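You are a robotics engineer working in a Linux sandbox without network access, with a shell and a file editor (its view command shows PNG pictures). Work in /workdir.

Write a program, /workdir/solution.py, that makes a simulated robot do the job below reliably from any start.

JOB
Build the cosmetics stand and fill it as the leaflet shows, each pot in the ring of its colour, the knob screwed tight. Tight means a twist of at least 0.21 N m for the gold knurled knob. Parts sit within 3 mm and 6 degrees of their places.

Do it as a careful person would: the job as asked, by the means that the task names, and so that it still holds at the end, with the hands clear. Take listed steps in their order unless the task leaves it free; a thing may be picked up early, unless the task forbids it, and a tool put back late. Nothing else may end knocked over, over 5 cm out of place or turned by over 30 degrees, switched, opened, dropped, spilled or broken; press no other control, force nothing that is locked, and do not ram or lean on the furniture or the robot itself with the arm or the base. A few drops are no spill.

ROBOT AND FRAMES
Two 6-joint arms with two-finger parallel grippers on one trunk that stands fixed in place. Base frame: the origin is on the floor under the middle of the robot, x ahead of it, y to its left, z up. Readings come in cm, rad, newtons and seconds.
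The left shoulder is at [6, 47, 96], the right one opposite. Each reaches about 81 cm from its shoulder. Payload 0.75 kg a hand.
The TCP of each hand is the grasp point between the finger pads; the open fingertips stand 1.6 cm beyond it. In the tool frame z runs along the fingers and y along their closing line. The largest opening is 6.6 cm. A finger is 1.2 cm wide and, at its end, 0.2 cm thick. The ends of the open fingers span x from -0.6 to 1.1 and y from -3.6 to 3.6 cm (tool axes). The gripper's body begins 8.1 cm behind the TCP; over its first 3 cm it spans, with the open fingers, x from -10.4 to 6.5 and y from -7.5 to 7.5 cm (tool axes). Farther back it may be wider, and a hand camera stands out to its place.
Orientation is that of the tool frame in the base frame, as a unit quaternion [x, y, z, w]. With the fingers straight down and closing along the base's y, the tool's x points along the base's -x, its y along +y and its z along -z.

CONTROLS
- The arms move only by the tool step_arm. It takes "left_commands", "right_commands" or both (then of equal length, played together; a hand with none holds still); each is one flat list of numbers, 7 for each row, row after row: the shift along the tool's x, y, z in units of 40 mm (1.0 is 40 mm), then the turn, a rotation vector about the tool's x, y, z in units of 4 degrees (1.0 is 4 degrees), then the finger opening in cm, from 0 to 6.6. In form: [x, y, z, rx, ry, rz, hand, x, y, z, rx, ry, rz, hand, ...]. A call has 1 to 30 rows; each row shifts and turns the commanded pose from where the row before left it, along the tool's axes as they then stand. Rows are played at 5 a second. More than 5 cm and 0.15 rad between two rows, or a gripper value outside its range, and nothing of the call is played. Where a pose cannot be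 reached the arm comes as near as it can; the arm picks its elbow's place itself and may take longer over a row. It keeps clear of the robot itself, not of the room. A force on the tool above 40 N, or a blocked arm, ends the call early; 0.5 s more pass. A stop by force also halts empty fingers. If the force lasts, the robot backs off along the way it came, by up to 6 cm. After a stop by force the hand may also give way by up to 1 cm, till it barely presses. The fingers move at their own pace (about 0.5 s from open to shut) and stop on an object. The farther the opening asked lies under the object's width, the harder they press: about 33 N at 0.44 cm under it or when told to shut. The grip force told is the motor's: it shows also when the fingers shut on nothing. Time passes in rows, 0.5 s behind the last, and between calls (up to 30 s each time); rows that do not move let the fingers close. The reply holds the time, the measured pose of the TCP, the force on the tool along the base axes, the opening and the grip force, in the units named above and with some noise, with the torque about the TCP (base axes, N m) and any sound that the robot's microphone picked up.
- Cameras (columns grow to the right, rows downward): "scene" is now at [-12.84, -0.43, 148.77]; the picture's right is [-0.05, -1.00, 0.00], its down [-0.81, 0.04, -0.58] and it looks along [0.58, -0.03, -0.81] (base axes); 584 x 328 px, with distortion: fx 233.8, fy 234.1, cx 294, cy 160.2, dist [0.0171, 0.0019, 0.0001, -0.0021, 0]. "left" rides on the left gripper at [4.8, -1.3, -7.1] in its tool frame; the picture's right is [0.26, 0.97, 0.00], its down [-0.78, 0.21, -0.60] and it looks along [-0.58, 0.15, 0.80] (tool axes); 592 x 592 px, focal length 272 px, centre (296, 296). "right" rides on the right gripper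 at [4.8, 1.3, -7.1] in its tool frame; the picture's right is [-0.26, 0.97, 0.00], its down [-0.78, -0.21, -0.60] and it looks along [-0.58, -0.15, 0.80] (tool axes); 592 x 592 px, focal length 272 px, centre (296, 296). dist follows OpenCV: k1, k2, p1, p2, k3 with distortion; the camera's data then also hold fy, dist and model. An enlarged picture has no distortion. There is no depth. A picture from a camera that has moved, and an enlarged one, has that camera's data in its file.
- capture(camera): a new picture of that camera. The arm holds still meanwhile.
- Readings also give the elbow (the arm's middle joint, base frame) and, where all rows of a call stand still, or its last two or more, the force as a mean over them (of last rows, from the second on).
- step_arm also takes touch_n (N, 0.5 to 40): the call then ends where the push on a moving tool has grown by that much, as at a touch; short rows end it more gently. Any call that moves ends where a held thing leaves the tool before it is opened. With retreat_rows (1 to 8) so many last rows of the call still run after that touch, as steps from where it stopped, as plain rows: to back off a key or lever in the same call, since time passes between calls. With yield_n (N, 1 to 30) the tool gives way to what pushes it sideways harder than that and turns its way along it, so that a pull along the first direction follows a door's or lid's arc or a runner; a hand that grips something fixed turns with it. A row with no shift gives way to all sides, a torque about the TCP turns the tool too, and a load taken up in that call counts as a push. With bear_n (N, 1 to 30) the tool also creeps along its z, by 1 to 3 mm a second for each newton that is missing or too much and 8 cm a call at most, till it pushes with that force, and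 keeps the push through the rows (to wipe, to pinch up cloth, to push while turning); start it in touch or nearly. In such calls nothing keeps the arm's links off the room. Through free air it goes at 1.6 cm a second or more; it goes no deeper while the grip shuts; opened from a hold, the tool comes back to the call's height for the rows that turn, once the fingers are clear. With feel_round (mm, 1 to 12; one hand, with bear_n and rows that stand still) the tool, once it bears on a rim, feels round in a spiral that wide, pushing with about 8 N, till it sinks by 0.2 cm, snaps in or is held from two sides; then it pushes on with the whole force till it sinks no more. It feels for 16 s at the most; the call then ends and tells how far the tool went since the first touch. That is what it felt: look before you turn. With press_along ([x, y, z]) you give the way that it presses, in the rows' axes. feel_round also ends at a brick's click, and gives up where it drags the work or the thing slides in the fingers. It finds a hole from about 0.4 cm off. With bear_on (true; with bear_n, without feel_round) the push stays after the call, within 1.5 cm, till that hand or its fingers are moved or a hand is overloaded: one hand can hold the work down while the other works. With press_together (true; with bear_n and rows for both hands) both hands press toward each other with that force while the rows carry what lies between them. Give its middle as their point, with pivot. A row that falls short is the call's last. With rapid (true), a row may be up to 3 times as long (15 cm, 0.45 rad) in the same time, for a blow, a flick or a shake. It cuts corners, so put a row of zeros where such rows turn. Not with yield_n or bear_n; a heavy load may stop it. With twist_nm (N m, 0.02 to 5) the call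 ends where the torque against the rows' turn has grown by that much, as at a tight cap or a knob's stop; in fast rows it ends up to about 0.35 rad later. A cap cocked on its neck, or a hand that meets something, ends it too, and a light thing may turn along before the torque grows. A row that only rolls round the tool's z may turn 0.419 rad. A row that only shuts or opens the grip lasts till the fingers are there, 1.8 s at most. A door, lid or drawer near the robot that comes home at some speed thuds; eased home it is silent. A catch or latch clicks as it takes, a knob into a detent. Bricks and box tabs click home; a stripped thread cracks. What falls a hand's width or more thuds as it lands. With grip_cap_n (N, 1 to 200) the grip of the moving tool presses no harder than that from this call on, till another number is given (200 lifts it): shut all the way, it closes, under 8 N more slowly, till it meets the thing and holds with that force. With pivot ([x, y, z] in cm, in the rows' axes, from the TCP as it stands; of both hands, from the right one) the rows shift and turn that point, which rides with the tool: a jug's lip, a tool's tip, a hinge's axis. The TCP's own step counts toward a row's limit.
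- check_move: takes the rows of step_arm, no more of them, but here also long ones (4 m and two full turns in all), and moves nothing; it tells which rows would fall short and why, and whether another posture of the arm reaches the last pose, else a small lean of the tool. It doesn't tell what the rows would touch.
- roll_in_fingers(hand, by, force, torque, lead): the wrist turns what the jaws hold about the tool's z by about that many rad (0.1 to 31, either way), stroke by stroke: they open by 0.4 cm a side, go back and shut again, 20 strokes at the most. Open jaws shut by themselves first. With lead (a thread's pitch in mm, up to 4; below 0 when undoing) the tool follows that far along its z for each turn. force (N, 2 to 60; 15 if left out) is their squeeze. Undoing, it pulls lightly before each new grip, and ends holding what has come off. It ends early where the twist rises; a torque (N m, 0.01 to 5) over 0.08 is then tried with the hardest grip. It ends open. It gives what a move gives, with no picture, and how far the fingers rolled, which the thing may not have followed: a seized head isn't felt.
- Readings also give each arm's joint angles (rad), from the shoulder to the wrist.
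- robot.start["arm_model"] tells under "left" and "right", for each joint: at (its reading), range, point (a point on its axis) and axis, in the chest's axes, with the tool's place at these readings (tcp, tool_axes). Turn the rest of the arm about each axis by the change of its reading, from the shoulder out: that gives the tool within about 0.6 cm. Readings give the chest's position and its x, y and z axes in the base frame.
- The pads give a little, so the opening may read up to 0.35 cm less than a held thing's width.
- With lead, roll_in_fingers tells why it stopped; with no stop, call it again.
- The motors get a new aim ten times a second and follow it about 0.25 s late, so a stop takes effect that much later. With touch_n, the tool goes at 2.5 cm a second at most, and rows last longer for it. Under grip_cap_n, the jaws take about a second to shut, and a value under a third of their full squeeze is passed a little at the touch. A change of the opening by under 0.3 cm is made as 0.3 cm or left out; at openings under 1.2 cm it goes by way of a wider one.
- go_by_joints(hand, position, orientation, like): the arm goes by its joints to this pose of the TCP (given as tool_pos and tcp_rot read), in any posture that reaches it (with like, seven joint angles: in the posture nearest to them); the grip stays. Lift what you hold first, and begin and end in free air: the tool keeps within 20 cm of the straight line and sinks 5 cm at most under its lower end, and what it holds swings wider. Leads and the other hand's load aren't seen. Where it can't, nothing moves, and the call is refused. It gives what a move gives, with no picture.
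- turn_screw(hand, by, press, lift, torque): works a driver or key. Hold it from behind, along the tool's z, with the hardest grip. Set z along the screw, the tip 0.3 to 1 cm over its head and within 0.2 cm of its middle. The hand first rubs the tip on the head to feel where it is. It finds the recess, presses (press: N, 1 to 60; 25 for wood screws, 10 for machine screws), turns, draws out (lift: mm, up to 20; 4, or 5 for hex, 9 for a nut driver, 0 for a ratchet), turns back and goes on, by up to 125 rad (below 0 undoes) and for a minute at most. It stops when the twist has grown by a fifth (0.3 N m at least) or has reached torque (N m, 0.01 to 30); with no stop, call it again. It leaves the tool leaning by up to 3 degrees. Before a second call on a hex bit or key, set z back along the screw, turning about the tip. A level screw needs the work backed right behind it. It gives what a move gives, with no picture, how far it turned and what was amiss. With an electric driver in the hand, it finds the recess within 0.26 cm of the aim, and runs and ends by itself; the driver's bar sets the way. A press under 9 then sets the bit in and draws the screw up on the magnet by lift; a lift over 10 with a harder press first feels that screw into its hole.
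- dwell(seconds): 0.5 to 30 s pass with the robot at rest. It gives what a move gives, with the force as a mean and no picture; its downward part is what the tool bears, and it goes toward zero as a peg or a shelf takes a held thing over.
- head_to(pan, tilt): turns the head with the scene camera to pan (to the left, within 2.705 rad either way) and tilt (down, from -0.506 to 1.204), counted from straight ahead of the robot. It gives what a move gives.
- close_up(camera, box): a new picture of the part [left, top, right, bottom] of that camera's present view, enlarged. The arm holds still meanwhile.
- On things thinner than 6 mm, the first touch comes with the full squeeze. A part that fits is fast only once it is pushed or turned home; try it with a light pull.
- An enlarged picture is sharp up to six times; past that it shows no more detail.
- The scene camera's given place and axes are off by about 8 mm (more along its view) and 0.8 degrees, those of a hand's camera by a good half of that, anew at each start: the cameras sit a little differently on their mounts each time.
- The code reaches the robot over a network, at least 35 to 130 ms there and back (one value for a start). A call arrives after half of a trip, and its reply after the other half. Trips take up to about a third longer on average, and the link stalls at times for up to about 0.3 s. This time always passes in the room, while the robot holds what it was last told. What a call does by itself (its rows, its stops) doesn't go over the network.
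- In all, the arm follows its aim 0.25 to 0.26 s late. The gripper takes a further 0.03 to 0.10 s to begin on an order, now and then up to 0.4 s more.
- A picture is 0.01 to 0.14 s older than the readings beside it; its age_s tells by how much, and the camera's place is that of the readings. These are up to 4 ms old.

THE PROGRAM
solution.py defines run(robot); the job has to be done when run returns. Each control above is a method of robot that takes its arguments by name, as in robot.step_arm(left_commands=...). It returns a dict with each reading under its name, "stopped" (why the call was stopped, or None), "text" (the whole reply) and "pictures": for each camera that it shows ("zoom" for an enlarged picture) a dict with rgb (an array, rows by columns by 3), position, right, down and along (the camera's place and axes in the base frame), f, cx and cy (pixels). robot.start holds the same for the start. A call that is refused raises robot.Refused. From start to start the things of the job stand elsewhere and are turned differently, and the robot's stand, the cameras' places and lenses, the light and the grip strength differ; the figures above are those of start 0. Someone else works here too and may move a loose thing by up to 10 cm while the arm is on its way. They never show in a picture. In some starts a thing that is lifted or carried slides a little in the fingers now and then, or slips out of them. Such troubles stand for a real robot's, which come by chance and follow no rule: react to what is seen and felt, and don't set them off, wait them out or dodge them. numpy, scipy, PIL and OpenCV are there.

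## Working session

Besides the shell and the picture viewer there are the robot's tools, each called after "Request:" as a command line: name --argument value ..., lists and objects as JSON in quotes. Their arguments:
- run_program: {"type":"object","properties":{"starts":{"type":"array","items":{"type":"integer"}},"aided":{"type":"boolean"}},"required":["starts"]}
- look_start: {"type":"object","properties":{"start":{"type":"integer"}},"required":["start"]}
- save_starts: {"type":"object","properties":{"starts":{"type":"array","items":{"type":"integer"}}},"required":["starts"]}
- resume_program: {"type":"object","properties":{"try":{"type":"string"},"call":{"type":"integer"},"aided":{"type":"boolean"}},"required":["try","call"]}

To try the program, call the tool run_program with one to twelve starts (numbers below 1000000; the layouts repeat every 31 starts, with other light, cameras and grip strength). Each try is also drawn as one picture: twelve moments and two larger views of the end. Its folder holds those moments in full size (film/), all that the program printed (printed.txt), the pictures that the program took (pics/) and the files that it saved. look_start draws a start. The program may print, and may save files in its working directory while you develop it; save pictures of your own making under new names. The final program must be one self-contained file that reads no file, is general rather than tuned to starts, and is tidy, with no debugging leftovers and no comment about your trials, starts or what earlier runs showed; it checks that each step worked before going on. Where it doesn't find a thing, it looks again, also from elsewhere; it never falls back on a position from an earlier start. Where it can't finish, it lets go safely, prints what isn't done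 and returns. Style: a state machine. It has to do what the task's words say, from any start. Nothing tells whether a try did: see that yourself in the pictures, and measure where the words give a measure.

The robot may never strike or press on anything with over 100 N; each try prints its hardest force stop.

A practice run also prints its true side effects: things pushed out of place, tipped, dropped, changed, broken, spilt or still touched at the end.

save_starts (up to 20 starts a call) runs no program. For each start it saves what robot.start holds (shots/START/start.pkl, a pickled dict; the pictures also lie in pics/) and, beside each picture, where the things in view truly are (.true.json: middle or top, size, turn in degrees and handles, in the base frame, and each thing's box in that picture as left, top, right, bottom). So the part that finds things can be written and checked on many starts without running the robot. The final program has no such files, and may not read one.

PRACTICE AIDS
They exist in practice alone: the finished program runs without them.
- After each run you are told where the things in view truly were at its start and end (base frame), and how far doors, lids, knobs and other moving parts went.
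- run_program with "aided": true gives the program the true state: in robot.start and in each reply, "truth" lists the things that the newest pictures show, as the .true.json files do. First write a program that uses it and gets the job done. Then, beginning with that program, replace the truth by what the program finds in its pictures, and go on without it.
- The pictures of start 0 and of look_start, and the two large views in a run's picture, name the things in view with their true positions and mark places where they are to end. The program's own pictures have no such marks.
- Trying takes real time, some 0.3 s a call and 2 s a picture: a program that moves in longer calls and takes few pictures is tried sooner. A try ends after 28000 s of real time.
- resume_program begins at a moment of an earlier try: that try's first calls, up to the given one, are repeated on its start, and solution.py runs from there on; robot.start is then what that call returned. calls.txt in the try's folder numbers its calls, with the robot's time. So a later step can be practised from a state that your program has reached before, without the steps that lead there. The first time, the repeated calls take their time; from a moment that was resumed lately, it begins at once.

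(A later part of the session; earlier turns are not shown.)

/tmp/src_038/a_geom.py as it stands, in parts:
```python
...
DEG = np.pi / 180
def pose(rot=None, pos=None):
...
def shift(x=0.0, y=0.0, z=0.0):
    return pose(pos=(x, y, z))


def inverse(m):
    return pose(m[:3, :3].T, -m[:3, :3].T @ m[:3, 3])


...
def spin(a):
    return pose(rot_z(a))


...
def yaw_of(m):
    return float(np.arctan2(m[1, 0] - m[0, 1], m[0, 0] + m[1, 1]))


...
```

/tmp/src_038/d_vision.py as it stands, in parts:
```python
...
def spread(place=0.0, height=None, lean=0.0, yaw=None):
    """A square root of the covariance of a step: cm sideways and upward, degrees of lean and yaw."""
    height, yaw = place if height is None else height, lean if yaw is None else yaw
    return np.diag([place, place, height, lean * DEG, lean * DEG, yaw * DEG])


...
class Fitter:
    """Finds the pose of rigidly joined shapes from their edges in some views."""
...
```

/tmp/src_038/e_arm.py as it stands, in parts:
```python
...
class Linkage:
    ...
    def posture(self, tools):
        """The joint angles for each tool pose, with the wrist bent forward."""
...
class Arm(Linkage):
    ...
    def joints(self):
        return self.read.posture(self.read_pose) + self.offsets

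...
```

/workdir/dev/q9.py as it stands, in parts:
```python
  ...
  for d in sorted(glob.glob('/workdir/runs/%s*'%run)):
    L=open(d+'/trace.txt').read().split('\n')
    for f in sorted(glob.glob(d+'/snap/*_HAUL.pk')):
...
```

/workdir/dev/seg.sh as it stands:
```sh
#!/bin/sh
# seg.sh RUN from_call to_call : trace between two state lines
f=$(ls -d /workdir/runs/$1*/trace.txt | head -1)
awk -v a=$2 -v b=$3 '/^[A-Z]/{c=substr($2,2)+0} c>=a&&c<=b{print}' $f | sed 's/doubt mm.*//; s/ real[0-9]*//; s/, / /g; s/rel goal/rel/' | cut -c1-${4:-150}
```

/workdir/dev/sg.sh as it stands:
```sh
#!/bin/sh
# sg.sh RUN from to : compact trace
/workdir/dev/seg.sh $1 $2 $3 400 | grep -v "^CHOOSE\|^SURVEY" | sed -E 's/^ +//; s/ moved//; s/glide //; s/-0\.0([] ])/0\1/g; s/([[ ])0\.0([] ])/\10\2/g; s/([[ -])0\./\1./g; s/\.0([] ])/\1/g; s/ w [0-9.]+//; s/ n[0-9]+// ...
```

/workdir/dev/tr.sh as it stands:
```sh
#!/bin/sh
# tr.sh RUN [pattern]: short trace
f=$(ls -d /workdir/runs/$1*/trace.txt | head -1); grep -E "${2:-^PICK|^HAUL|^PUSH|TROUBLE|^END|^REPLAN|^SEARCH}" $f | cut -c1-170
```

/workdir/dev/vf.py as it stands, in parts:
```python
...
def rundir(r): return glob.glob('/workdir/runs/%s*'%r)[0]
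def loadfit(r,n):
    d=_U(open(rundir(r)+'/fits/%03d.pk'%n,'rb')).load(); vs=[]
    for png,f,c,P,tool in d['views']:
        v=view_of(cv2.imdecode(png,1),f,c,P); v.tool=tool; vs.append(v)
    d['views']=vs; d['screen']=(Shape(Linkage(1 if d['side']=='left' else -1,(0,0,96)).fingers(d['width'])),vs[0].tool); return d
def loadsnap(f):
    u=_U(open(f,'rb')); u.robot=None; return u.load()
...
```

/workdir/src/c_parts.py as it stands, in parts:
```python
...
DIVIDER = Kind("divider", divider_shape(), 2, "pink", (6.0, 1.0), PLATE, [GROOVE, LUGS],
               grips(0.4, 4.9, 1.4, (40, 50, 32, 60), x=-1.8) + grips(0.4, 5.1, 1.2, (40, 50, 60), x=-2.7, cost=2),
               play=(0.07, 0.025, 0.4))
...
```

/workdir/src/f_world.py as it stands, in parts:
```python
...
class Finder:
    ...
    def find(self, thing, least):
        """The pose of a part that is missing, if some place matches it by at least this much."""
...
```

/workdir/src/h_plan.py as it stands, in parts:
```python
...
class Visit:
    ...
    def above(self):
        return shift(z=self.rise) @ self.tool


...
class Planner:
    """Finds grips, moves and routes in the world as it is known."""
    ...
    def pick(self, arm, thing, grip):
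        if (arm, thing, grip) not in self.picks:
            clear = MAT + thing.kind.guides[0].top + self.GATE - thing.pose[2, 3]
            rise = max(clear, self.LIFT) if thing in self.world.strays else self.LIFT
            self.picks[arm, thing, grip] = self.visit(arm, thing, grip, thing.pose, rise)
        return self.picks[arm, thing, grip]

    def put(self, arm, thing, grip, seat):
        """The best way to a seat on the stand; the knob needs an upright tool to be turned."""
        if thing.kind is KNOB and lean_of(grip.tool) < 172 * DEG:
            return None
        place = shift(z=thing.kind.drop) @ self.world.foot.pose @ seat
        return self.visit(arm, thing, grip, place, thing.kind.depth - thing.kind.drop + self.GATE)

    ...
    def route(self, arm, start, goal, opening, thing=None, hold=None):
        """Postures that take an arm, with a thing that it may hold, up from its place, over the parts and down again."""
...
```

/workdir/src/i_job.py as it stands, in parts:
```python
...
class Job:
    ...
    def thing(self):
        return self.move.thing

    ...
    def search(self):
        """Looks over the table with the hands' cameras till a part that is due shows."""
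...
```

View /workdir/v/a.png

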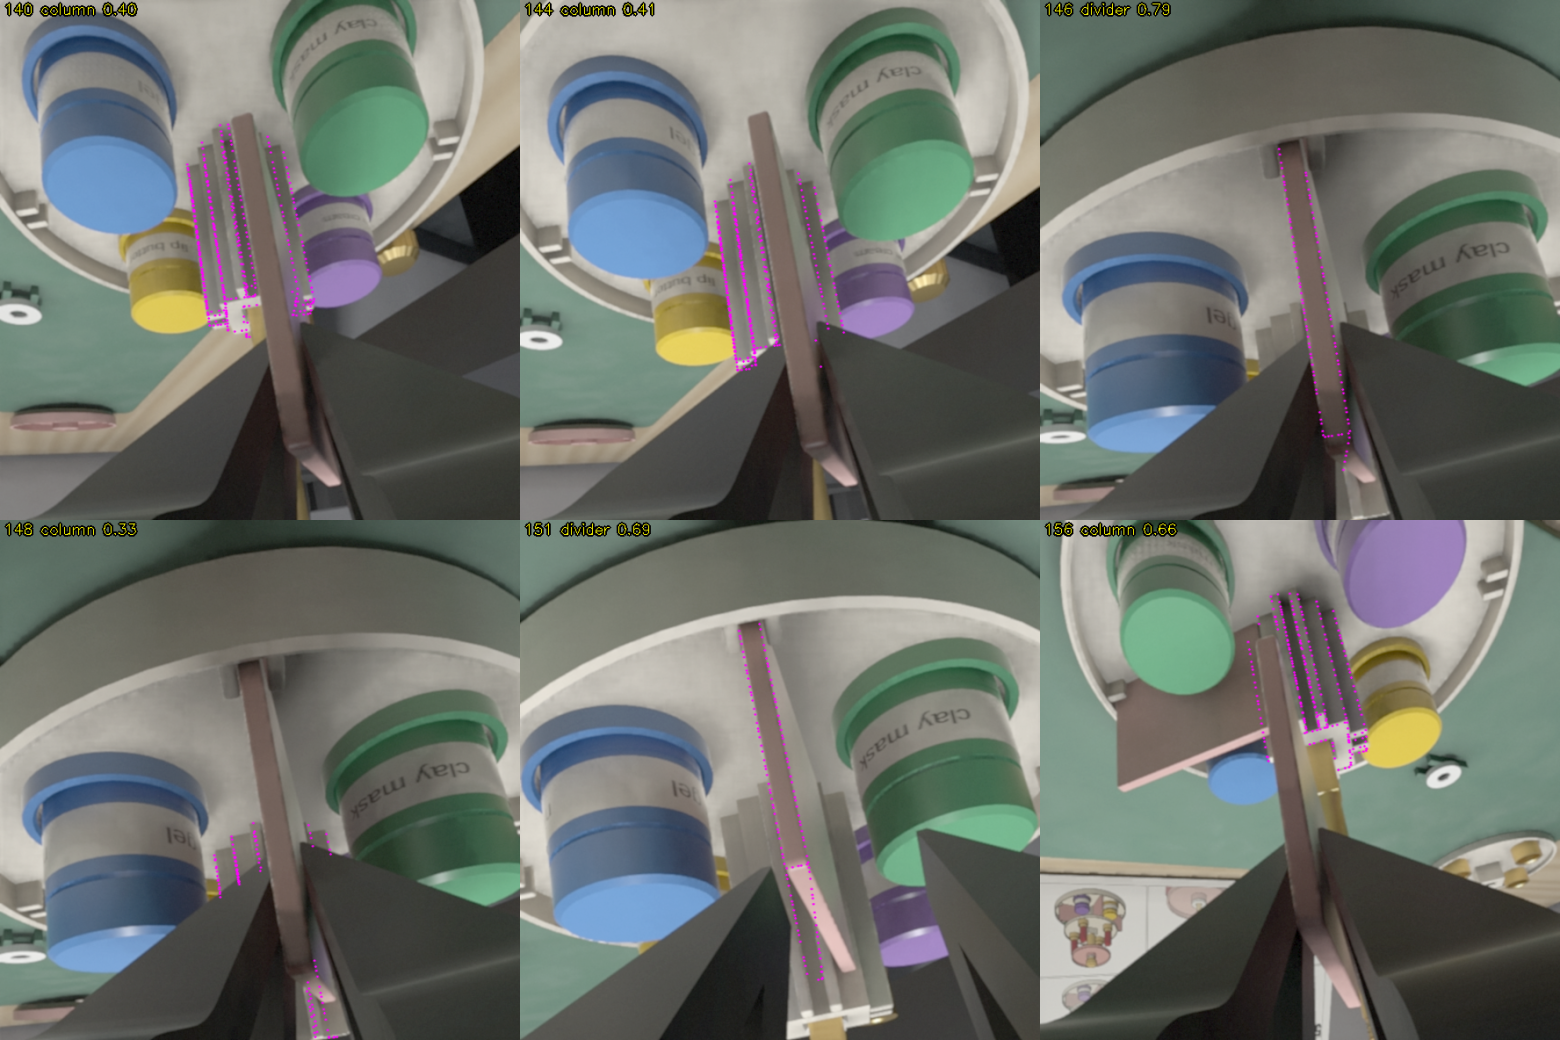

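```bash
cd /workdir/dev; cat > q10.py <<'E'
"""across-pad deviations of the hold at INSERT"""
import vf,sys,glob,os
from core import *
from collections import defaultdict
for d in sorted(sum([glob.glob('/workdir/runs/%s*'%r) for r in sys.argv[1:]],[])):
    out=defaultdict(list)
    for f in sorted(glob.glob(d+'/snap/*_INSERT.pk')):
        try: j=vf.loadsnap(f)
        except Exception as e: continue
        m=j['move']; h=j['hold']; k=m.thing.kind; a=m.pick.arm
        if k.name in('divider','column','tray'):
            ax=max([s*h[:3,i] for i in (0,1) for s in (1,-1)],key=lambda v:v[1])
            # rotation about the part's own x and z that would bring its face normal onto tool y
            w=np.cross(ax,(0,1,0)); up=h[:3,2]; along=np.cross(ax,up)
            # offset of mid-plane at the TCP
            y=(h[:3,3]@ax)/ax[1]
            out[k.name[:3]+a.side[0]].append('%s:(%.2f %.1f %.1f)'%(os.path.basename(f)[:4].lstrip('0'),y,w@along/DEG,w@up/DEG))
    print(os.path.basename(d),' | '.join(k+' '+' '.join(v) for k,v in out.items()))
E
python3 q10.py 042 038
```

```text
038_start33 coll 126:(-0.21 0.1 39.3) 131:(-0.21 0.1 39.4) | divr 384:(-0.01 -0.1 0.0) 388:(-0.01 -0.0 0.1) 445:(-0.01 0.0 -0.1) 448:(-0.01 0.1 -0.1) 518:(-0.04 -0.4 0.2) 522:(-0.04 -0.3 0.2) 570:(-0.00 0.0 -0.1) 573:(-0.00 0.1 -0.1) | tral 612:(-0.01 -0.1 -0.2) 616:(-0.01 -0.1 -0.2)
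038_start34 colr 139:(0.02 0.5 0.7) 143:(0.03 0.6 0.6) | divr 368:(-0.02 0.0 0.0) 371:(-0.03 -0.0 0.1) 409:(-0.02 0.1 -0.0) 412:(-0.02 0.0 -0.0) 499:(-0.05 -0.2 0.1) 502:(-0.05 -0.2 0.1) 568:(-0.05 -0.1 -0.0) 572:(-0.06 -0.2 0.1) | tral 605:(-0.01 0.2 -0.0) 608:(0.00 0.2 -0.0)
038_start35 coll 116:(-0.02 -0.4 0.6) 119:(-0.02 -0.4 0.6) | divr 401:(-0.08 0.2 -0.2) 405:(-0.08 0.2 -0.3) 439:(-0.07 0.2 -0.4) 442:(-0.07 0.3 -0.4) 526:(-0.08 0.2 -0.4) 530:(-0.08 0.3 -0.3) 573:(-0.09 0.1 -0.3) 576:(-0.09 0.1 -0.3) | tral 616:(0.01 0.0 0.1) 620:(0.01 0.1 0.1) 626:(0.01 0.1 0.1) 633:(0.01 0.1 0.1) 639:(0.01 0.1 0.1) 660:(0.01 0.2 0.0) 665:(0.02 0.2 0.0)
038_start40 coll 114:(-0.03 -0.3 2.8) 117:(-0.04 -0.3 2.8) | divr 366:(-0.03 -0.2 0.1) 369:(-0.04 -0.2 0.1) 404:(-0.01 0.0 -0.1) 407:(0.00 0.1 -0.1) 480:(-0.00 0.0 0.0) 484:(-0.01 -0.1 -0.0) | divl 558:(0.02 0.0 0.2) 561:(0.01 -0.1 0.2) | tral 597:(-0.01 0.1 0.0) 600:(-0.01 0.1 0.0)
038_start41 coll 126:(-0.02 0.2 0.7) 131:(-0.02 0.2 0.7) | divr 600:(-0.05 -0.4 0.0) 604:(-0.06 -0.5 0.2) 625:(-0.08 -0.1 -0.7) 636:(-0.09 -0.7 -0.3) 646:(-0.13 -1.0 -0.2) 684:(-0.04 -0.1 -0.0) 687:(-0.03 -0.1 -0.0) 741:(-0.07 -0.6 0.1) 748:(-0.08 -0.5 0.4) 758:(-0.33 -2.7 0.6) 764:(-0.30 -2.7 -0.1) 770:(-0.27 -2.5 -0.2) 791:(-0.16 -1.0 0.4) 794:(-0.16 -0.9 0.4) 903:(-0.01 -0.2 -0.1) 906:(-0.00 -0.2 0.0) 947:(-0.01 0.1 -0.1) 951:(-0.02 0.0 -0.2)
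038_start46 coll 112:(-0.49 -0.1 40.1) 115:(-0.49 -0.1 40.0) | divr 444:(-0.05 -0.2 -0.0) 447:(-0.06 -0.3 -0.0) 484:(-0.02 0.2 -0.3) 487:(-0.02 0.2 -0.3) 586:(-0.05 -0.0 -0.2) 590:(-0.05 -0.0 -0.1) 629:(-0.04 0.1 -0.4) 632:(-0.04 0.0 -0.3) | tral 679:(-0.03 -0.0 0.2) 682:(-0.03 -0.0 0.2)
042_start20 coll 120:(0.03 -0.1 0.8) | divr 374:(-0.01 0.1 0.1) 421:(0.01 0.3 -0.2) 490:(-0.01 0.1 -0.1) 582:(0.01 0.3 -0.3) | tral 623:(0.03 -0.4 0.2)
042_start21 coll 88:(-0.05 0.3 -0.2) | divr 325:(0.02 -0.4 0.2) 381:(0.05 0.0 0.1) 464:(0.04 -0.3 0.4) 550:(0.01 -0.4 0.2) 599:(0.03 -0.3 0.4) | tral 639:(-0.01 -0.4 -0.1)
042_start22 coll 112:(-0.09 -0.1 0.5) | divr 473:(-0.07 -0.3 0.7) 515:(0.00 0.4 -1.4) 537:(0.02 0.8 -1.9) 614:(-0.06 -0.2 0.5) 700:(-0.11 -0.6 0.7) 776:(-0.08 -0.6 1.0) | tral 823:(-0.06 0.1 0.4)
042_start23 coll 118:(-0.03 -0.1 0.8) | divr 501:(-0.20 -0.6 4.8) 533:(-0.30 -1.0 8.0) 568:(-0.30 -0.6 8.2) 614:(-0.06 -0.4 0.4) 685:(-0.05 -0.4 0.4) 785:(-0.05 -0.4 0.5) | tral 828:(-0.02 0.0 0.0)
042_start24 coll 127:(-0.05 -0.1 -0.6) | divr 376:(-0.08 0.1 -0.0) 430:(-0.09 -0.1 0.4) 536:(-0.11 -0.5 0.7) | divl 598:(0.02 -0.2 0.9) | tral 635:(-0.04 0.1 0.1)
042_start25 coll 90:(-0.07 -0.2 0.4) | divr 308:(0.02 -0.2 0.4) 378:(0.03 0.2 0.1) 435:(0.03 0.3 -0.1) 504:(0.04 0.2 0.2) | tral 546:(-0.05 0.1 0.3)
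```

```bash
cd /workdir/dev; cat > q11.py <<'E'
"""release fits of dividers: matches of rival poses"""
import vf,sys,glob,os,re
from core import *
for d in sorted(sum([glob.glob('/workdir/runs/%s*'%r) for r in sys.argv[1:]],[])):
    L=open(d+'/trace.txt').read().split('\n'); st=None; fits=[]
    for l in L:
        if re.match('[A-Z]',l): st=l.split()[0]; k=0
        m=re.match(r' +fit(\d+) divider',l)
        if m and st=='RELEASE':
            k+=1
            if k==2: fits.append(int(m.group(1)))
    for n in fits:
        f=vf.loadfit(os.path.basename(d),n); P=f['before']; F=Fitter(f['views'],f['bodies'],f['others']+[f['screen']],DIVIDER.middle)
        row=[]
        for x,a in [(0,0),(3.5,7),(3.5,-7),(-3.5,7),(-3.5,-7)]:
            g=P@shift(x)@spin(a*DEG)@shift(-x)
            fit=F.find(g,spread(0.08,0.04,0.5,1.0)); r=inverse(P)@fit.pose
            row.append('%.2f/%d(%.2f %.1f)'%(fit.match,fit.count,r[1,3],yaw_of(r)/DEG))
        print(os.path.basename(d),n,*row)
E
python3 q11.py 042 038_start41 038_start33
```

```text
038_start33 83 0.89/247(-0.02 0.0) 0.60/279(-0.46 6.7) 0.62/246(0.44 -6.8) 0.26/250(0.33 6.3) 0.26/248(-0.37 -6.6)
038_start33 105 0.80/230(0.01 0.3) 0.62/226(-0.43 6.9) 0.56/249(0.46 -6.4) 0.19/246(0.44 7.3) 0.20/214(-0.38 -6.5)
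038_start33 126 0.84/246(-0.06 1.0) 0.55/320(-0.44 6.7) 0.51/310(0.46 -7.0) 0.19/260(0.46 7.2) 0.28/241(-0.38 -6.2)
038_start33 148 0.88/251(-0.02 -0.2) 0.60/241(-0.48 6.7) 0.58/251(0.40 -6.4) 0.19/255(0.38 6.9) 0.29/249(-0.38 -6.8)
038_start41 412 0.83/244(-0.02 -0.5) 0.65/249(-0.50 6.6) 0.51/248(0.41 -6.9) 0.23/258(0.40 7.0) 0.28/246(-0.37 -6.1)
038_start41 527 0.26/275(-0.03 -0.3) 0.41/329(-0.46 6.0) 0.25/336(0.42 -7.1) 0.17/277(0.42 7.1) 0.29/287(-0.36 -6.9)
038_start41 550 0.76/278(0.06 -1.1) 0.57/242(-0.50 7.3) 0.40/324(0.45 -7.0) 0.16/252(0.43 6.8) 0.21/235(-0.38 -6.6)
038_start41 602 0.87/248(0.02 -0.5) 0.52/306(-0.48 7.0) 0.56/312(0.47 -7.2) 0.16/254(0.36 6.2) 0.25/246(-0.47 -6.9)
042_start20 91 0.91/307(0.04 -0.4) 0.73/289(-0.51 8.0) 0.58/306(0.40 -6.0) 0.31/254(0.42 7.3) 0.31/253(-0.43 -7.3)
042_start20 115 0.86/308(0.04 -1.2) 0.69/300(-0.53 7.4) 0.57/277(0.44 -7.3) 0.22/255(0.38 6.7) 0.66/306(-0.16 -4.3)
042_start20 137 0.87/248(-0.04 0.1) 0.59/297(-0.49 6.7) 0.50/312(0.45 -7.3) 0.21/255(0.42 6.9) 0.58/246(-0.20 -3.6)
042_start20 165 0.79/240(0.02 -0.0) 0.69/252(-0.52 8.0) 0.50/311(0.45 -6.5) 0.27/244(0.40 7.1) 0.34/230(-0.46 -7.0)
042_start21 87 0.78/255(-0.03 -0.1) 0.58/300(-0.57 7.6) 0.52/258(0.41 -6.8) 0.24/259(0.40 6.9) 0.30/310(-0.50 -7.3)
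042_start21 115 0.87/249(-0.01 -0.2) 0.62/238(-0.49 6.8) 0.49/313(0.43 -6.9) 0.25/251(0.36 7.1) 0.34/243(-0.29 -5.5)
042_start21 210 0.83/251(-0.03 -0.0) 0.68/300(-0.57 8.0) 0.59/253(0.41 -6.6) 0.24/256(0.36 6.4) 0.30/250(-0.44 -7.4)
042_start21 238 0.80/258(-0.01 1.1) 0.51/289(-0.41 7.0) 0.56/317(0.53 -7.3) 0.21/255(0.39 6.8) 0.32/262(-0.32 -5.7)
042_start22 102 0.79/246(-0.03 -0.0) 0.62/322(-0.58 8.1) 0.52/246(0.40 -6.6) 0.25/254(0.29 5.8) 0.34/247(-0.38 -6.7)
042_start22 205 0.81/248(-0.00 -0.5) 0.55/256(-0.48 6.8) 0.56/244(0.42 -6.8) 0.21/253(0.42 7.4) 0.31/252(-0.37 -6.9)
042_start22 235 0.87/246(-0.03 0.1) 0.61/323(-0.55 7.9) 0.61/246(0.40 -6.4) 0.27/256(0.29 5.9) 0.28/246(-0.38 -6.6)
042_start22 261 0.86/243(-0.02 0.1) 0.65/327(-0.53 7.9) 0.59/238(0.41 -6.5) 0.21/258(0.29 5.7) 0.30/250(-0.35 -6.1)
042_start23 151 0.67/244(0.08 -0.6) 0.84/303(-0.40 6.5) 0.62/226(0.48 -6.7) 0.28/202(0.51 7.4) 0.25/245(-0.38 -6.3)
042_start23 175 0.77/253(-0.02 -0.4) 0.47/273(-0.50 6.8) 0.51/314(0.51 -9.0) 0.19/253(0.39 7.0) 0.37/256(-0.25 -4.9)
042_start23 201 0.75/289(0.02 -0.2) 0.61/321(-0.55 8.3) 0.36/315(0.43 -6.8) 0.21/258(0.47 7.4) 0.35/260(-0.48 -7.7)
042_start23 230 0.73/249(0.06 -1.0) 0.55/304(-0.49 7.3) 0.37/317(0.43 -7.3) 0.23/257(0.43 7.5) 0.27/313(-0.50 -7.1)
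042_start24 92 0.75/253(-0.03 0.2) 0.46/303(-0.46 6.6) 0.45/255(0.44 -6.9) 0.23/258(0.44 6.9) 0.26/257(-0.36 -6.3)
042_start24 120 0.80/244(0.04 -1.2) 0.59/254(-0.53 7.2) 0.38/243(0.40 -7.2) 0.28/189(0.38 6.3) 0.51/251(-0.28 -5.8)
042_start24 151 0.89/242(0.01 -0.3) 0.64/326(-0.52 7.8) 0.52/310(0.43 -7.0) 0.21/258(0.38 6.6) 0.29/246(-0.48 -7.6)
042_start24 173 0.93/233(-0.02 0.5) 0.57/318(-0.46 7.1) 0.72/278(0.52 -7.7) 0.34/224(0.40 6.4) 0.22/247(-0.43 -7.1)
042_start25 85 0.80/252(-0.04 -0.2) 0.54/267(-0.50 6.8) 0.41/255(0.41 -7.0) 0.26/257(0.32 6.3) 0.32/249(-0.42 -6.3)
042_start25 111 0.75/246(-0.02 -0.7) 0.65/255(-0.55 7.2) 0.49/248(0.40 -7.2) 0.21/255(0.37 6.4) 0.26/301(-0.61 -8.0)
042_start25 139 0.85/213(-0.01 0.1) 0.59/228(-0.46 6.9) 0.51/250(0.42 -6.3) 0.21/239(0.37 6.6) 0.27/189(-0.42 -6.6)
042_start25 165 0.75/208(-0.02 0.1) 0.60/219(-0.47 6.8) 0.43/249(0.39 -6.6) 0.26/231(0.36 6.4) 0.26/182(-0.42 -6.9)
```

```bash
cd /workdir; dev/tr.sh 042_start22 | cut -c1-130; dev/sg.sh 042_start22 493 660 150 | grep -v "^fit" | head -120
```

```text
HAUL c70 t102 real113 HAUL l30 to (34,7) +0
PICK c95 t139 real156 column l57 cost 3.0 from [30.3, 24.9, 75.0] lean 0
PICK c136 t197 real238 yellow pot l30 cost 1.2 from [32.4, -6.7, 75.0] lean 0
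HAUL c174 t247 real302 HAUL r30 to (34,3) +0
PICK c200 t281 real347 green pot r30 cost 1.8 from [33.6, -37.0, 74.0] lean 0
HAUL c231 t323 real406 HAUL r30 to (34,4) -60
PICK c256 t369 real464 blue pot r30 cost 2.1 from [37.8, -23.6, 75.0] lean 0
  TROUBLE the right arm stopped: stopped in row 7 (right hand): the held thing left the tool; the commanded pose is now the measur
PICK c276 t397 real494 blue pot r42 cost 2.7 from [37.5, -24.3, 75.0] lean 0
SEARCH c320 t464 real584 
PICK c333 t481 real602 ASIDE purple pot r55 cost 7.8 from [23.4, -29.5, 76.0] lean 90
PICK c336 t486 real610 ASIDE purple pot r90 cost 4.9 from [24.9, -27.1, 76.0] lean 90
PICK c361 t522 real650 ASIDE purple pot r62 cost 9.1 from [52.6, -30.4, 77.1] lean 91
PICK c393 t567 real709 purple pot l30 cost 1.2 from [52.3, 10.9, 75.1] lean 0
PICK c436 t626 real790 divider r40 cost 2.0 from [51.5, -7.5, 75.0] lean 0
PICK c493 t706 real922 divider r32 cost 2.2 from [51.6, -11.5, 75.0] lean 0
REPLAN c559 t842 real1228 
  TROUBLE the right arm fell short
REPLAN c569 t858 real1249 
PICK c589 t879 real1289 divider r32 cost 2.2 from [51.6, -15.5, 75.0] lean 0
HAUL c633 t933 real1377 HAUL l15 to (33,6) -180
  TROUBLE the left arm fell short
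PICK c665 t994 real1448 divider r40 cost 2.0 from [51.7, -11.5, 74.8] lean 0
HAUL c720 t1069 real1566 HAUL l15 to (31,8) -90
PICK c747 t1111 real1627 divider r40 cost 2.2 from [51.6, -19.5, 75.0] lean 0
PICK c795 t1179 real1732 tray l28 cost 4.6 from [47.7, 41.8, 75.0] lean 0
PICK c845 t1242 real1826 lipstick r35 cost 1.0 from [55.7, -35.4, 74.0] lean 0
PICK c886 t1298 real1895 lipstick r35 cost 1.1 from [48.4, -35.3, 74.0] lean 0
REPLAN c898 t1322 real1916 
PICK c924 t1348 real1965 lipstick l35 cost 1.4 from [33.4, -14.1, 75.0] lean 0
PICK c960 t1398 real2036 lipstick r35 cost 1.4 from [40.4, -29.4, 75.0] lean 0
PICK c993 t1443 real2104 spacer l35 cost 1.3 from [35.9, 20.5, 75.0] lean 0
PICK c1031 t1495 real2182 dish l20 cost 4.1 from [27.0, 39.0, 75.0] lean 11
PICK c1069 t1547 real2251 washer l10 cost 3.3 from [40.7, 23.4, 75.7] lean 0
PICK c1100 t1588 real2325 knob l0 cost 0.3 from [46.8, 23.6, 75.0] lean 0
END c1205 t1762 real2751
PICK c493 t706 divider r32 cost 2.2 from [51.6 -11.5 75] lean 0
settle True 2 [0 0 .03] [-.4 -.2 -.3]
c498 [1.36 .01 -2.17] got [1.38 -.03 -2.14] F [-8 -7 4] 
c499 [.3 .04 -.54] got [.28 .09 -.6] F [-7 -6 4] 
c500 [.18 -.04 -.19] got [.1 .07 -.21] F [-8 -7 4] 
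grip 0 -> .29 26.1 tool [.07 -.02 -.05]
c502 [0  4.6] got [-.28 -.33 3.04] F [2 2 -8] rel [11.23 -22.51 1.96] [-.6 2 -31.2]
c503 [0  1.56] got [0 -.02 1.54] F [1 1 -7] rel [11.22 -22.52 3.5] [-.6 2 -31.2]
CARRY c503 t722 
LINE_UP c504 t725 
settle True 4 [-.02 -.01 .07] [-.3 .1 0]
settle True 1 [-.03 -.02 -.02] [-.5 .1 -.1]
INSERT c515 t736 
c516 [0  -1.84] got [.06 .01 -1.73] F [1 0 4] rel [-.08 -.01 5.96] [.4 -.2 -.1]
c519 [.26 .08 -3] got [.12 .25 -2.95] F [0 2 4] rel [.11 .25 2.99] [.1 -.2 .2]
c520 [.17 -.08 -1.55] got [.06 .02 -1.53] F [-2 1 6] rel [.17 .23 1.45] [.1 -.2 .1]
c521 [0  -1.4] got [.19 .36 -.03] F [-6 -7 21] rel [.65 .48 1.47] [.7 -1.6 .4]
feel c522 t763 rel [.15 1.09 1.41] [1.9 -2.3 3.6] F [3 3 9]  | head pan tilt: [0 .901]
c523 [0  7.39] got [-1.38 -.95 5.17] F [1 1 -7] rel [-1.76 .96 6.48] [.8 .3 4.5]
c524 [0  2.22] got [-.05 -.12 2.26] F [1 2 -8] rel [-1.86 .9 8.75] [.9 .2 4.6]
LINE_UP c524 t767 
settle True 5 [-.02 -.02 -.07] [0 -.1 -.1]
settle True 2 [-.03 -.01 -.11] [0 -.1 0]
INSERT c537 t781 
c538 [0  -1.7] got [.01 .15 -1.5] F [-1 1 4] rel [-.06 .13 6.05] [0 0 -.1]
c539 [0  -.2] got [.01 .02 -.26] F [0  4] rel [-.03 .13 5.79] [-.2 0 -.2]
c542 [.23 .02 -3] got [.09 .21 -2.9] F [0 1 5] rel [.17 .29 2.91] [-.1 -.2 0]
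c543 [0  -1.47] got [-.02 .07 -1.54] F [-2 -2 8] rel [.2 .36 1.37] [-.1 -.1 0]
c544 [0  -1.32] got [.17 .37 -.03] F [-7 -14 22] rel [.68 .58 1.39] [.2 -1.4 .1]
feel c545 t808 rel [.22 .63 1.2] [-.1 -.3 2.3] F [1 -10 8]  | head pan tilt: [0 .901]
c546 [0  -1.15] got [.13 .26 -.06] F [-4 -16 24] rel [.55 .77 1.16] [.4 -1.1 1.6]
feel c547 t827 rel [.13 .81 1.06] [.1 0 6.4] F [0 -2 6]  | head pan tilt: [0 .901]
c548 [0  7.74] got [-.67 -.92 5.87] F [1 2 -8] rel [-1.16 .48 6.86] [-.7 2.1 8.4]
c549 [0  1.87] got [-.03 -.04 1.9] F [1 1 -8] rel [-1.23 .48 8.76] [-.7 2.2 8.5]
LINE_UP c549 t831 
settle True 6 [0 .01 0] [.1 -.5 .1]
REPLAN c559 t842 
CARRY c559 t842 
TROUBLE the right arm fell short
RECOVER c560 t852 
REPLAN c569 t858 
CARRY c569 t858 
SET_DOWN c570 t863 
settle True 2 [-.1 -.04 -.23] [-.3 .2 0]
c575 [0  -.87] got [-.03 .03 -.65] F [-4 -4 8] 
c576 [0  -.23] got [.04 .07 -.01] F [-3 -2 10] 
c577 [0  -.23] got [.04 .01 -.02] F [-5 -6 12] 
c578 [0  -.22] got [.03 .01 -.03] F [-9 -9 16] 
RELEASE c578 t871 
grip 2 -> 1.99 .2 tool [.05 .03 .05]
c580 [0  7.7] got [-.72 -.47 4.86] F [2 2 -8] 
PICK c589 t879 divider r32 cost 2.2 from [51.6 -15.5 75] lean 0
settle True 2 [-.09 .03 .03] [.1 -.1 -.5]
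c594 [1.28 -.02 -2.23] got [1.17 .07 -2.25] F [-5 -6 4] 
c595 [.43 -.09 -.49] got [.48 -.02 -.44] F [-6 -6 4] 
c596 [.11 -.06 -.3] got [.04 .02 -.31] F [-6 -6 5] 
grip 0 -> .29 26.1 tool [.04 .01 -.01]
c598 [0  4.6] got [-.17 -.34 3.13] F [2 2 -8] rel [5.45 -28.61 1.99] [-.6 1.3 -40.2]
c599 [0  1.47] got [0 -.07 1.46] F [1 0 -8] rel [5.39 -28.66 3.45] [-.5 1.4 -40.1]
CARRY c599 t895 
LINE_UP c600 t898 
settle True 6 [.03 0 -.1] [-.1 .2 0]
settle True 2 [-.02 .02 .02] [-.3 .3 -.1]
INSERT c614 t914 
c615 [0  -1.83] got [.03 .04 -1.8] F [1 0 4] rel [-.11 .01 5.88] [.2 -.2 0]
c618 [.22 .13 -3] got [.26 .12 -2.89] F [-1 0 5] rel [.16 -.04 2.99] [.2 -.3 -.8]
c619 [.04 .03 -1.55] got [-.02 .03 -1.6] F [-1 0 6] rel [.17 -.01 1.39] [.2 -.3 -.7]
c620 [0  -1.34] got [.02 .05 -1.42] F [-2 -3 4] rel [.21 .01 -.02] [.1 -.3 -.7]
RELEASE c622 t923 
grip 2 -> 1.99 .1 tool [.05 -.07 0]
c624 [-2.8 -2.4 6.65] got [-2.74 -2.41 5.71] F [4 10 -6] 
HAUL c633 t933 HAUL l15 to (33,6) -180
settle True 4 [.02 .06 -.22] [-.5 .1 .4]
c640 [-.67 -.37 -2.71] got [-.58 -.29 -2.87] F [4 -3 4] 
c641 [-.22 -.17 -.42] got [-.25 -.15 -.46] F [3 -3 5] 
c642 [-.04 -.06 -.25] got [.04 -.02 -.17] F [1 -1 4] 
grip 0 -> .8 26.4 tool [-.08 -.06 -.05]
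c644 [0  2.5] got [-.15 .12 1.3] F [-13 16 -11] 
c645 [0  1.2] got [-.07 .04 .84] F [-10 13 -12] 
steer c648 [-4 3.17 .39] [-21.1 -1.3 -86.9] dq [-.143 .005 -.02 .286 .228 1.426] F [-10 18 -12]
c649 [0  -2.53] got [.04 -.08 -2.06] F [1 -4 -2] 
c650 [0  -.4] got [.05 -.06 -.35] F [1 -2 -1] 
c651 [0  -.4] got [.27 .13 -.06] F [6 -8 9] 
grip 2.4000000000000004 -> 2.41 .1 tool [-.19 -.01 -.22]
c653 [-1.53 -1.01 7.46] got [.69 -1.82 7.4] F [-9 15 -6] 
TROUBLE the left arm fell short
RECOVER c655 t982 
```

```bash
cd /workdir; grep -nE "^ *(559|560|561|562|646|647|648|654|655)\b" runs/042_start22/calls.txt | cut -c1-300; cat > dev/q12.py <<'E'
import vf,sys,glob
from core import *
d=vf.rundir(sys.argv[1])
for n in sys.argv[2:]:
    j=vf.loadsnap(glob.glob(d+'/snap/'+n+'*')[0]); m=j['move']; a=m.pick.arm
    print(n,'q',a.joints.round(2),'aim',a.read.posture(a.aim).round(2),'goal',a.posture(m.put.above).round(2),'pose',a.pose[:3,3].round(1),'above',m.put.above[:3,3].round(1))
    if j['hold'] is not None:
        r=Planner(j['world'],j['arms']).route(a,a.joints,a.posture(m.put.above),a.width,m.thing,j['hold'])
        print(np.round(r,2) if r else None)
E
cd dev; python3 q12.py 042_start22 0559_CARRY 0560_RECOVER 0569_CARRY 0655_RECOVER
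```

```text
559:559 841.7 s close_up
560:560 851.6 s step_arm
561:561 852.7 s dwell
562:562 853.9 s dwell
646:646 964.7 s step_arm
647:647 967.5 s step_arm
648:648 970.8 s step_arm
654:654 978.7 s capture
655:655 982.0 s step_arm
0559_CARRY q [ 1.27  0.36  1.77 -0.54  0.6   1.  ] aim [ 1.26  0.46  1.75 -0.65  0.66  1.28] goal [ 0.85  0.58  1.64 -0.94  0.64  1.55] pose [27.1  1.  88.8] above [ 49.5 -11.4  84.1]
[[ 1.27  0.21  1.85 -0.49  0.66  0.94]
 [ 0.85  0.44  1.58 -0.76  0.78  1.31]
 [ 0.85  0.58  1.64 -0.94  0.64  1.55]]
0560_RECOVER q [ 0.87  0.57  1.48 -0.71  0.58  1.18] aim [ 0.85  0.58  1.49 -0.7   0.56  1.17] goal [ 0.85  0.58  1.64 -0.94  0.64  1.55] pose [50.3 -5.3 88.6] above [ 49.5 -11.4  84.1]
[[ 0.87  0.52  1.43 -0.63  0.66  1.07]
 [ 0.85  0.44  1.58 -0.76  0.78  1.31]
 [ 0.85  0.58  1.64 -0.94  0.64  1.55]]
0569_CARRY q [ 0.43 -0.55  1.97 -0.    1.69  0.42] aim [ 0.4  -0.54  1.96  0.01  1.69  0.41] goal [ 0.85  0.58  1.64 -0.94  0.64  1.55] pose [ 24.9 -37.2 109. ] above [ 49.5 -11.4  84.1]
[[ 0.85  0.35  1.72 -0.8   0.74  1.37]
 [ 0.85  0.58  1.64 -0.94  0.64  1.55]]
0655_RECOVER q [-1.83  0.65  0.58  0.01  1.93  2.9 ] aim [-1.85  0.66  0.58  0.04  1.95  2.86] goal [-1.1   0.58  1.04  0.27  1.54 -1.69] pose [ -7.5  -0.8 106.2] above [33.2  5.6 96.4]
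```

```bash
cd /workdir; cat > dev/q13.py <<'E'
"""divider descents: lateral error at inner/outer end per glide"""
import sys,glob,re,numpy as np
for f in sorted(sum([glob.glob('/workdir/runs/%s*/trace.txt'%r) for r in sys.argv[1:]],[])):
    cur=None; st=None; row=[]
    def flush():
        global row
        if row: print(f.split('/')[-2][4:],cur,' '.join(row))
        row=[]
    for l in open(f):
        if re.match('[A-Z]',l):
            flush(); st=l.split()[0]
            if st in('PICK','HAUL','PUSH'): kind=l.split()[4]; cur=l.split()[5]
            if st=='INSERT': row=[l.split()[1]] if kind=='divider' else []
            continue
        if st=='INSERT' and kind=='divider':
            m=re.search(r'(glide|feel).*rel goal \[(.*?)\] \[(.*?)\]',l)
            if m:
                x,y,z=map(float,m.group(2).split(',')); r=list(map(float,m.group(3).split(','))); F=float(re.search(r'F \[(.*?)\]',l).group(1).split(',')[2])
                if z<6.5: row.append('%s%.1f:(%+.2f %+.2f)%s'%('*' if m.group(1)=='feel' else '',z,x,y-3.5*np.radians(r[2]),'F%d'%F if F>7 else ''))
    flush()
E
python3 dev/q13.py 042
```

```text
start20 r40 c374 6.1:(-0.03 +0.14) 6.0:(-0.03 +0.14) 2.9:(+0.16 +0.16) 1.6:(+0.13 +0.24) 0.8:(+0.31 +0.19)F11 0.8:(+0.37 +0.07)F20 *-0.1:(+0.32 +0.05)
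start20 r40 c421 6.2:(-0.22 +0.08) 5.8:(-0.27 +0.05) 2.8:(-0.15 +0.18) 1.6:(-0.03 +0.21) 1.4:(-0.01 +0.17) 0.9:(+0.17 +0.27)F16 *-0.1:(-0.57 -0.37)
start20 r40 c490 6.1:(-0.17 +0.13) 5.9:(-0.20 +0.10) 2.9:(-0.06 +0.11) 1.3:(-0.08 +0.08) -0.1:(-0.09 +0.08)
start20 r40 c582 6.1:(-0.19 +0.14) 5.8:(-0.18 +0.13) 2.8:(-0.09 +0.15) 1.3:(-0.08 +0.10) 0.1:(-0.05 +0.01) -0.1:(-0.14 -0.05)
start21 r32 c325 5.9:(-0.09 +0.06) 2.9:(+0.24 +0.08) 1.5:(+0.23 +0.12) 0.1:(+0.20 +0.11)
start21 r32 c381 6.2:(-0.20 +0.04) 5.9:(-0.19 +0.04) 2.8:(-0.07 +0.11) 1.4:(-0.03 +0.11) 0.8:(+0.13 +0.28)F13 0.9:(+0.23 +0.44)F22 *-0.1:(-0.17 +0.07)
start21 r32 c464 *4.8:(-0.96 -0.14)
start21 r40 c550 6.0:(+0.03 +0.09) 5.8:(+0.07 +0.06) 2.9:(+0.18 +0.06) 1.4:(+0.21 +0.11) -0.1:(+0.27 +0.13)
start21 r32 c599 5.9:(-0.15 +0.07) 3.0:(+0.07 +0.17) 1.4:(+0.09 +0.18) 0.8:(+0.39 +0.33)F17 0.8:(+0.67 +0.51)F25 *-0.1:(+0.80 +0.39)
start22 r40 c473 6.0:(-0.01 -0.22) 5.9:(+0.00 -0.20) 2.9:(+0.10 -0.08) 1.4:(+0.12 -0.06) -0.1:(+0.13 -0.06)
start22 r32 c515 6.0:(-0.08 -0.00) 3.0:(+0.11 +0.24) 1.4:(+0.17 +0.22) 1.5:(+0.65 +0.46)F21 *1.4:(+0.15 +0.87)F9 6.5:(-1.76 +0.69)
start22 r32 c537 6.0:(-0.06 +0.14) 5.8:(-0.03 +0.14) 2.9:(+0.17 +0.29) 1.4:(+0.20 +0.36)F8 1.4:(+0.68 +0.57)F22 *1.2:(+0.22 +0.49)F8 1.2:(+0.55 +0.67)F24 *1.1:(+0.13 +0.42)
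start22 r32 c614 5.9:(-0.11 +0.01) 3.0:(+0.16 +0.01) 1.4:(+0.17 +0.03) -0.0:(+0.21 +0.05)
start22 r40 c700 6.3:(-0.13 -0.11) 5.7:(-0.11 -0.07) 2.8:(+0.04 -0.17) 1.4:(+0.10 -0.17) -0.1:(+0.12 -0.14)
start22 r40 c776 6.0:(-0.11 -0.13) 2.9:(+0.08 -0.19) 1.6:(+0.08 -0.25) -0.0:(+0.13 -0.16)
start23 r40 c501 *6.2:(-0.19 -0.26) 6.2:(-0.18 -0.29) 6.2:(-0.17 -0.38) *0.2:(-0.24 -0.91)
start23 r40 c533 6.0:(-0.01 -0.06) 3.1:(-0.00 -0.22) 1.5:(+0.16 -0.24) 0.9:(+0.31 -0.28)F15 *0.8:(+0.41 -0.39)F9 6.5:(+0.16 +0.39)
start23 r40 c568 6.2:(-0.05 -0.16) 5.8:(-0.03 -0.15) 2.9:(+0.20 -0.18) 1.5:(+0.23 -0.16) 0.6:(+0.30 -0.11)F12 -0.1:(+0.53 -0.08)F8
start23 r32 c614 6.0:(-0.06 +0.05) 3.0:(+0.06 -0.03) 1.4:(+0.14 +0.02) 0.0:(+0.19 +0.03)
start23 r32 c685 5.9:(-0.08 +0.08) 2.8:(+0.19 -0.01) 1.5:(+0.19 -0.04) -0.1:(+0.13 -0.01)
start23 r32 c785 5.8:(-0.05 -0.02) 2.8:(+0.02 -0.12) 1.4:(+0.02 -0.19) 0.9:(+0.26 -0.33)F17 *-0.1:(+0.24 +0.26)
start24 r40 c376 6.2:(-0.20 +0.10) 5.8:(-0.24 +0.07) 2.8:(-0.14 +0.15) 1.4:(-0.18 +0.18) 1.0:(-0.01 +0.28)F16 *0.0:(-0.18 -0.31)
start24 r40 c430 6.0:(+0.06 -0.01) 5.9:(+0.05 -0.01) 2.9:(+0.17 -0.09) 1.4:(+0.21 -0.14) 0.1:(+0.29 -0.08)
start24 r40 c536 6.2:(-0.07 -0.03) 5.8:(-0.06 -0.01) 2.8:(+0.18 -0.21) 1.3:(+0.18 -0.20) 0.1:(+0.18 -0.18)
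start24 l40 c598 6.0:(-0.11 -0.06) 3.0:(-0.00 +0.00) 1.4:(+0.11 -0.03) 0.9:(+0.12 -0.13)F14 *0.0:(-0.01 +0.46)
start25 r32 c308 5.9:(-0.05 +0.05) 3.0:(+0.05 +0.05) 1.3:(+0.15 +0.07) 0.1:(+0.16 +0.00)
start25 r32 c378 6.0:(+0.01 +0.08) 2.9:(+0.04 +0.11) 1.4:(+0.19 +0.12) 0.7:(+0.37 -0.07) -0.1:(+0.41 -0.03)F9
start25 r32 c435 6.2:(-0.26 +0.06) 5.7:(-0.27 -0.02) 2.8:(-0.19 +0.14) 1.4:(-0.17 +0.07) 0.1:(-0.17 +0.06)
start25 r32 c504 6.1:(-0.18 +0.12) 5.9:(-0.21 +0.16) 2.8:(-0.15 +0.10) 1.4:(-0.13 +0.07) 0.0:(-0.08 +0.05) -0.1:(-0.16 +0.10)
```

```bash
cd /workdir; for r in 042 038; do for d in runs/${r}_*; do awk -v d=$d '/^[A-Z]/{st=$1; k=0; if($1=="PICK"){what=$5" "$6" "$7}; c=$2} /fit[0-9]+/{ if(st=="LINE_UP"&&k==0&&prev=="CARRY"){s=$0; sub(/.*moved /,"",s); sub(/ doubt.*/,"",s); t=s; gsub(/[][,]/," ",t); split(t,v," "); if(v[1]^2+v[2]^2+v[3]^2>0.09||v[4]^2+v[5]^2+v[6]^2>9) print d,c,what,$1,$3,s}; k++} /^[A-Z]/{prev=last; last=$1}' $d/trace.txt; done; done | cut -c6-; dev/sg.sh 042_start22 493 524 150 | grep "^fit"
```

```text
042_start20 c657 lipstick r35 cost fit179 m0.54 [-0.01, -0.01, -0.32] [1.3, -0.9, -0.0]
042_start21 c581 divider r32 cost fit212 m0.82 [0.28, 0.11, -0.07] [0.4, 0.8, -0.3]
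042_start22 c504 divider r32 cost fit104 m0.72 [-0.11, -0.1, -0.41] [-0.7, 1.0, 0.8]
042_start23 c473 divider r40 cost fit083 m0.69 [0.18, 0.37, 0.0] [-1.9, -0.6, -4.8]
038_start33 c601 tray l35 cost fit150 m0.58 [0.01, -0.01, -0.36] [-0.7, -0.6, -0.4]
038_start33 c692 lipstick r35 cost fit216 m0.71 [-0.06, -0.19, 0.28] [-0.8, -1.0, -0.0]
038_start33 c742 lipstick r35 cost fit235 m0.77 [-0.04, -0.29, 0.26] [-0.0, -1.9, -0.0]
038_start34 c598 tray l35 cost fit143 m0.74 [-0.01, 0.11, -0.38] [-0.2, 0.4, -0.2]
038_start41 c338 green pot r55 fit039 pot [0.01, 0.1, 0.04] [4.1, -0.5, 0.1]
038_start46 c713 lipstick r25 cost fit324 m0.81 [-0.24, -0.19, -0.07] [-0.0, 0.3, 0.0]
fit103 divider m0.78 [.06 .04 -.04] [0 .6 .1] 
fit104 divider m0.72 [-.11 -.1 -.41] [-.7 1 .8] 
fit105 divider m0.58 [-.01 .01 0] [-.2 -.1 1.8] 
fit106 foot m0.69 [-.05 .06 .04] [-.4 -.1 -.1] 
fit107 column m0.81 [-.03 .01 0] [0 0 -.5] 
fit108 divider m0.61 [-.04 -.02 -.04] [.2 -.2 -.1] 
fit109 divider m0.59 [0 .01 0] [.1 .1 .1] 
fit110 foot m0.70 [.01 -.03 .01] [0 0 0] 
fit111 column m0.82 [.01 .02 0] [0 0 -.4] 
fit112 divider m0.58 [-.02 -.01 -.01] [0 -.1 -.1] 
fit113 divider m0.57 [0 0 0] [0 0 0] 
fit114 foot m0.71 [-.01 0 -.01] [0  0] 
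fit115 column m0.83 [0  0] [0 0 -.4] 
fit116 divider m0.67 [-.07 -.04 -.14] [.4 -1 -.3] 
fit117 divider m0.62 [0 .01 0] [.1 0 .1] 
fit118 foot m0.71 [.03 .01 -.04] [.3 .1 .1] 
fit119 column m0.79 [.01 0 ] [0  .1] 
fit120 divider m0.69 [-.14 -.05 -.21] [-.9 .4 .3] 
fit121 divider m0.62 [-.01 .02 0] [-.5 -.4 .4] 
fit122 foot m0.62 [-1.21 .45 .02] [-.1 0 4] 
fit123 column m0.76 [-.03 .05 0] [0 0 -1.6] 
fit124 divider m0.64 [-.09 -.01 -.09] [.3 -.5 .4] 
fit125 divider m0.59 [0 0 0] [.1 .1 0] 
fit126 foot m0.69 [.02 .01 .01] [.1 .1 0] 
fit127 column m0.81 [0 -.03 0] [0 0 -1] 
fit128 divider m0.61 [-.07 -.01 -.06] [.1 -.3 .3] 
fit129 divider m0.58 [0 0 0] [0  0] 
fit130 foot m0.70 [0 0 -.01] [0  0] 
fit131 column m0.85 [0 -.02 0] [0 0 -.9] 
```

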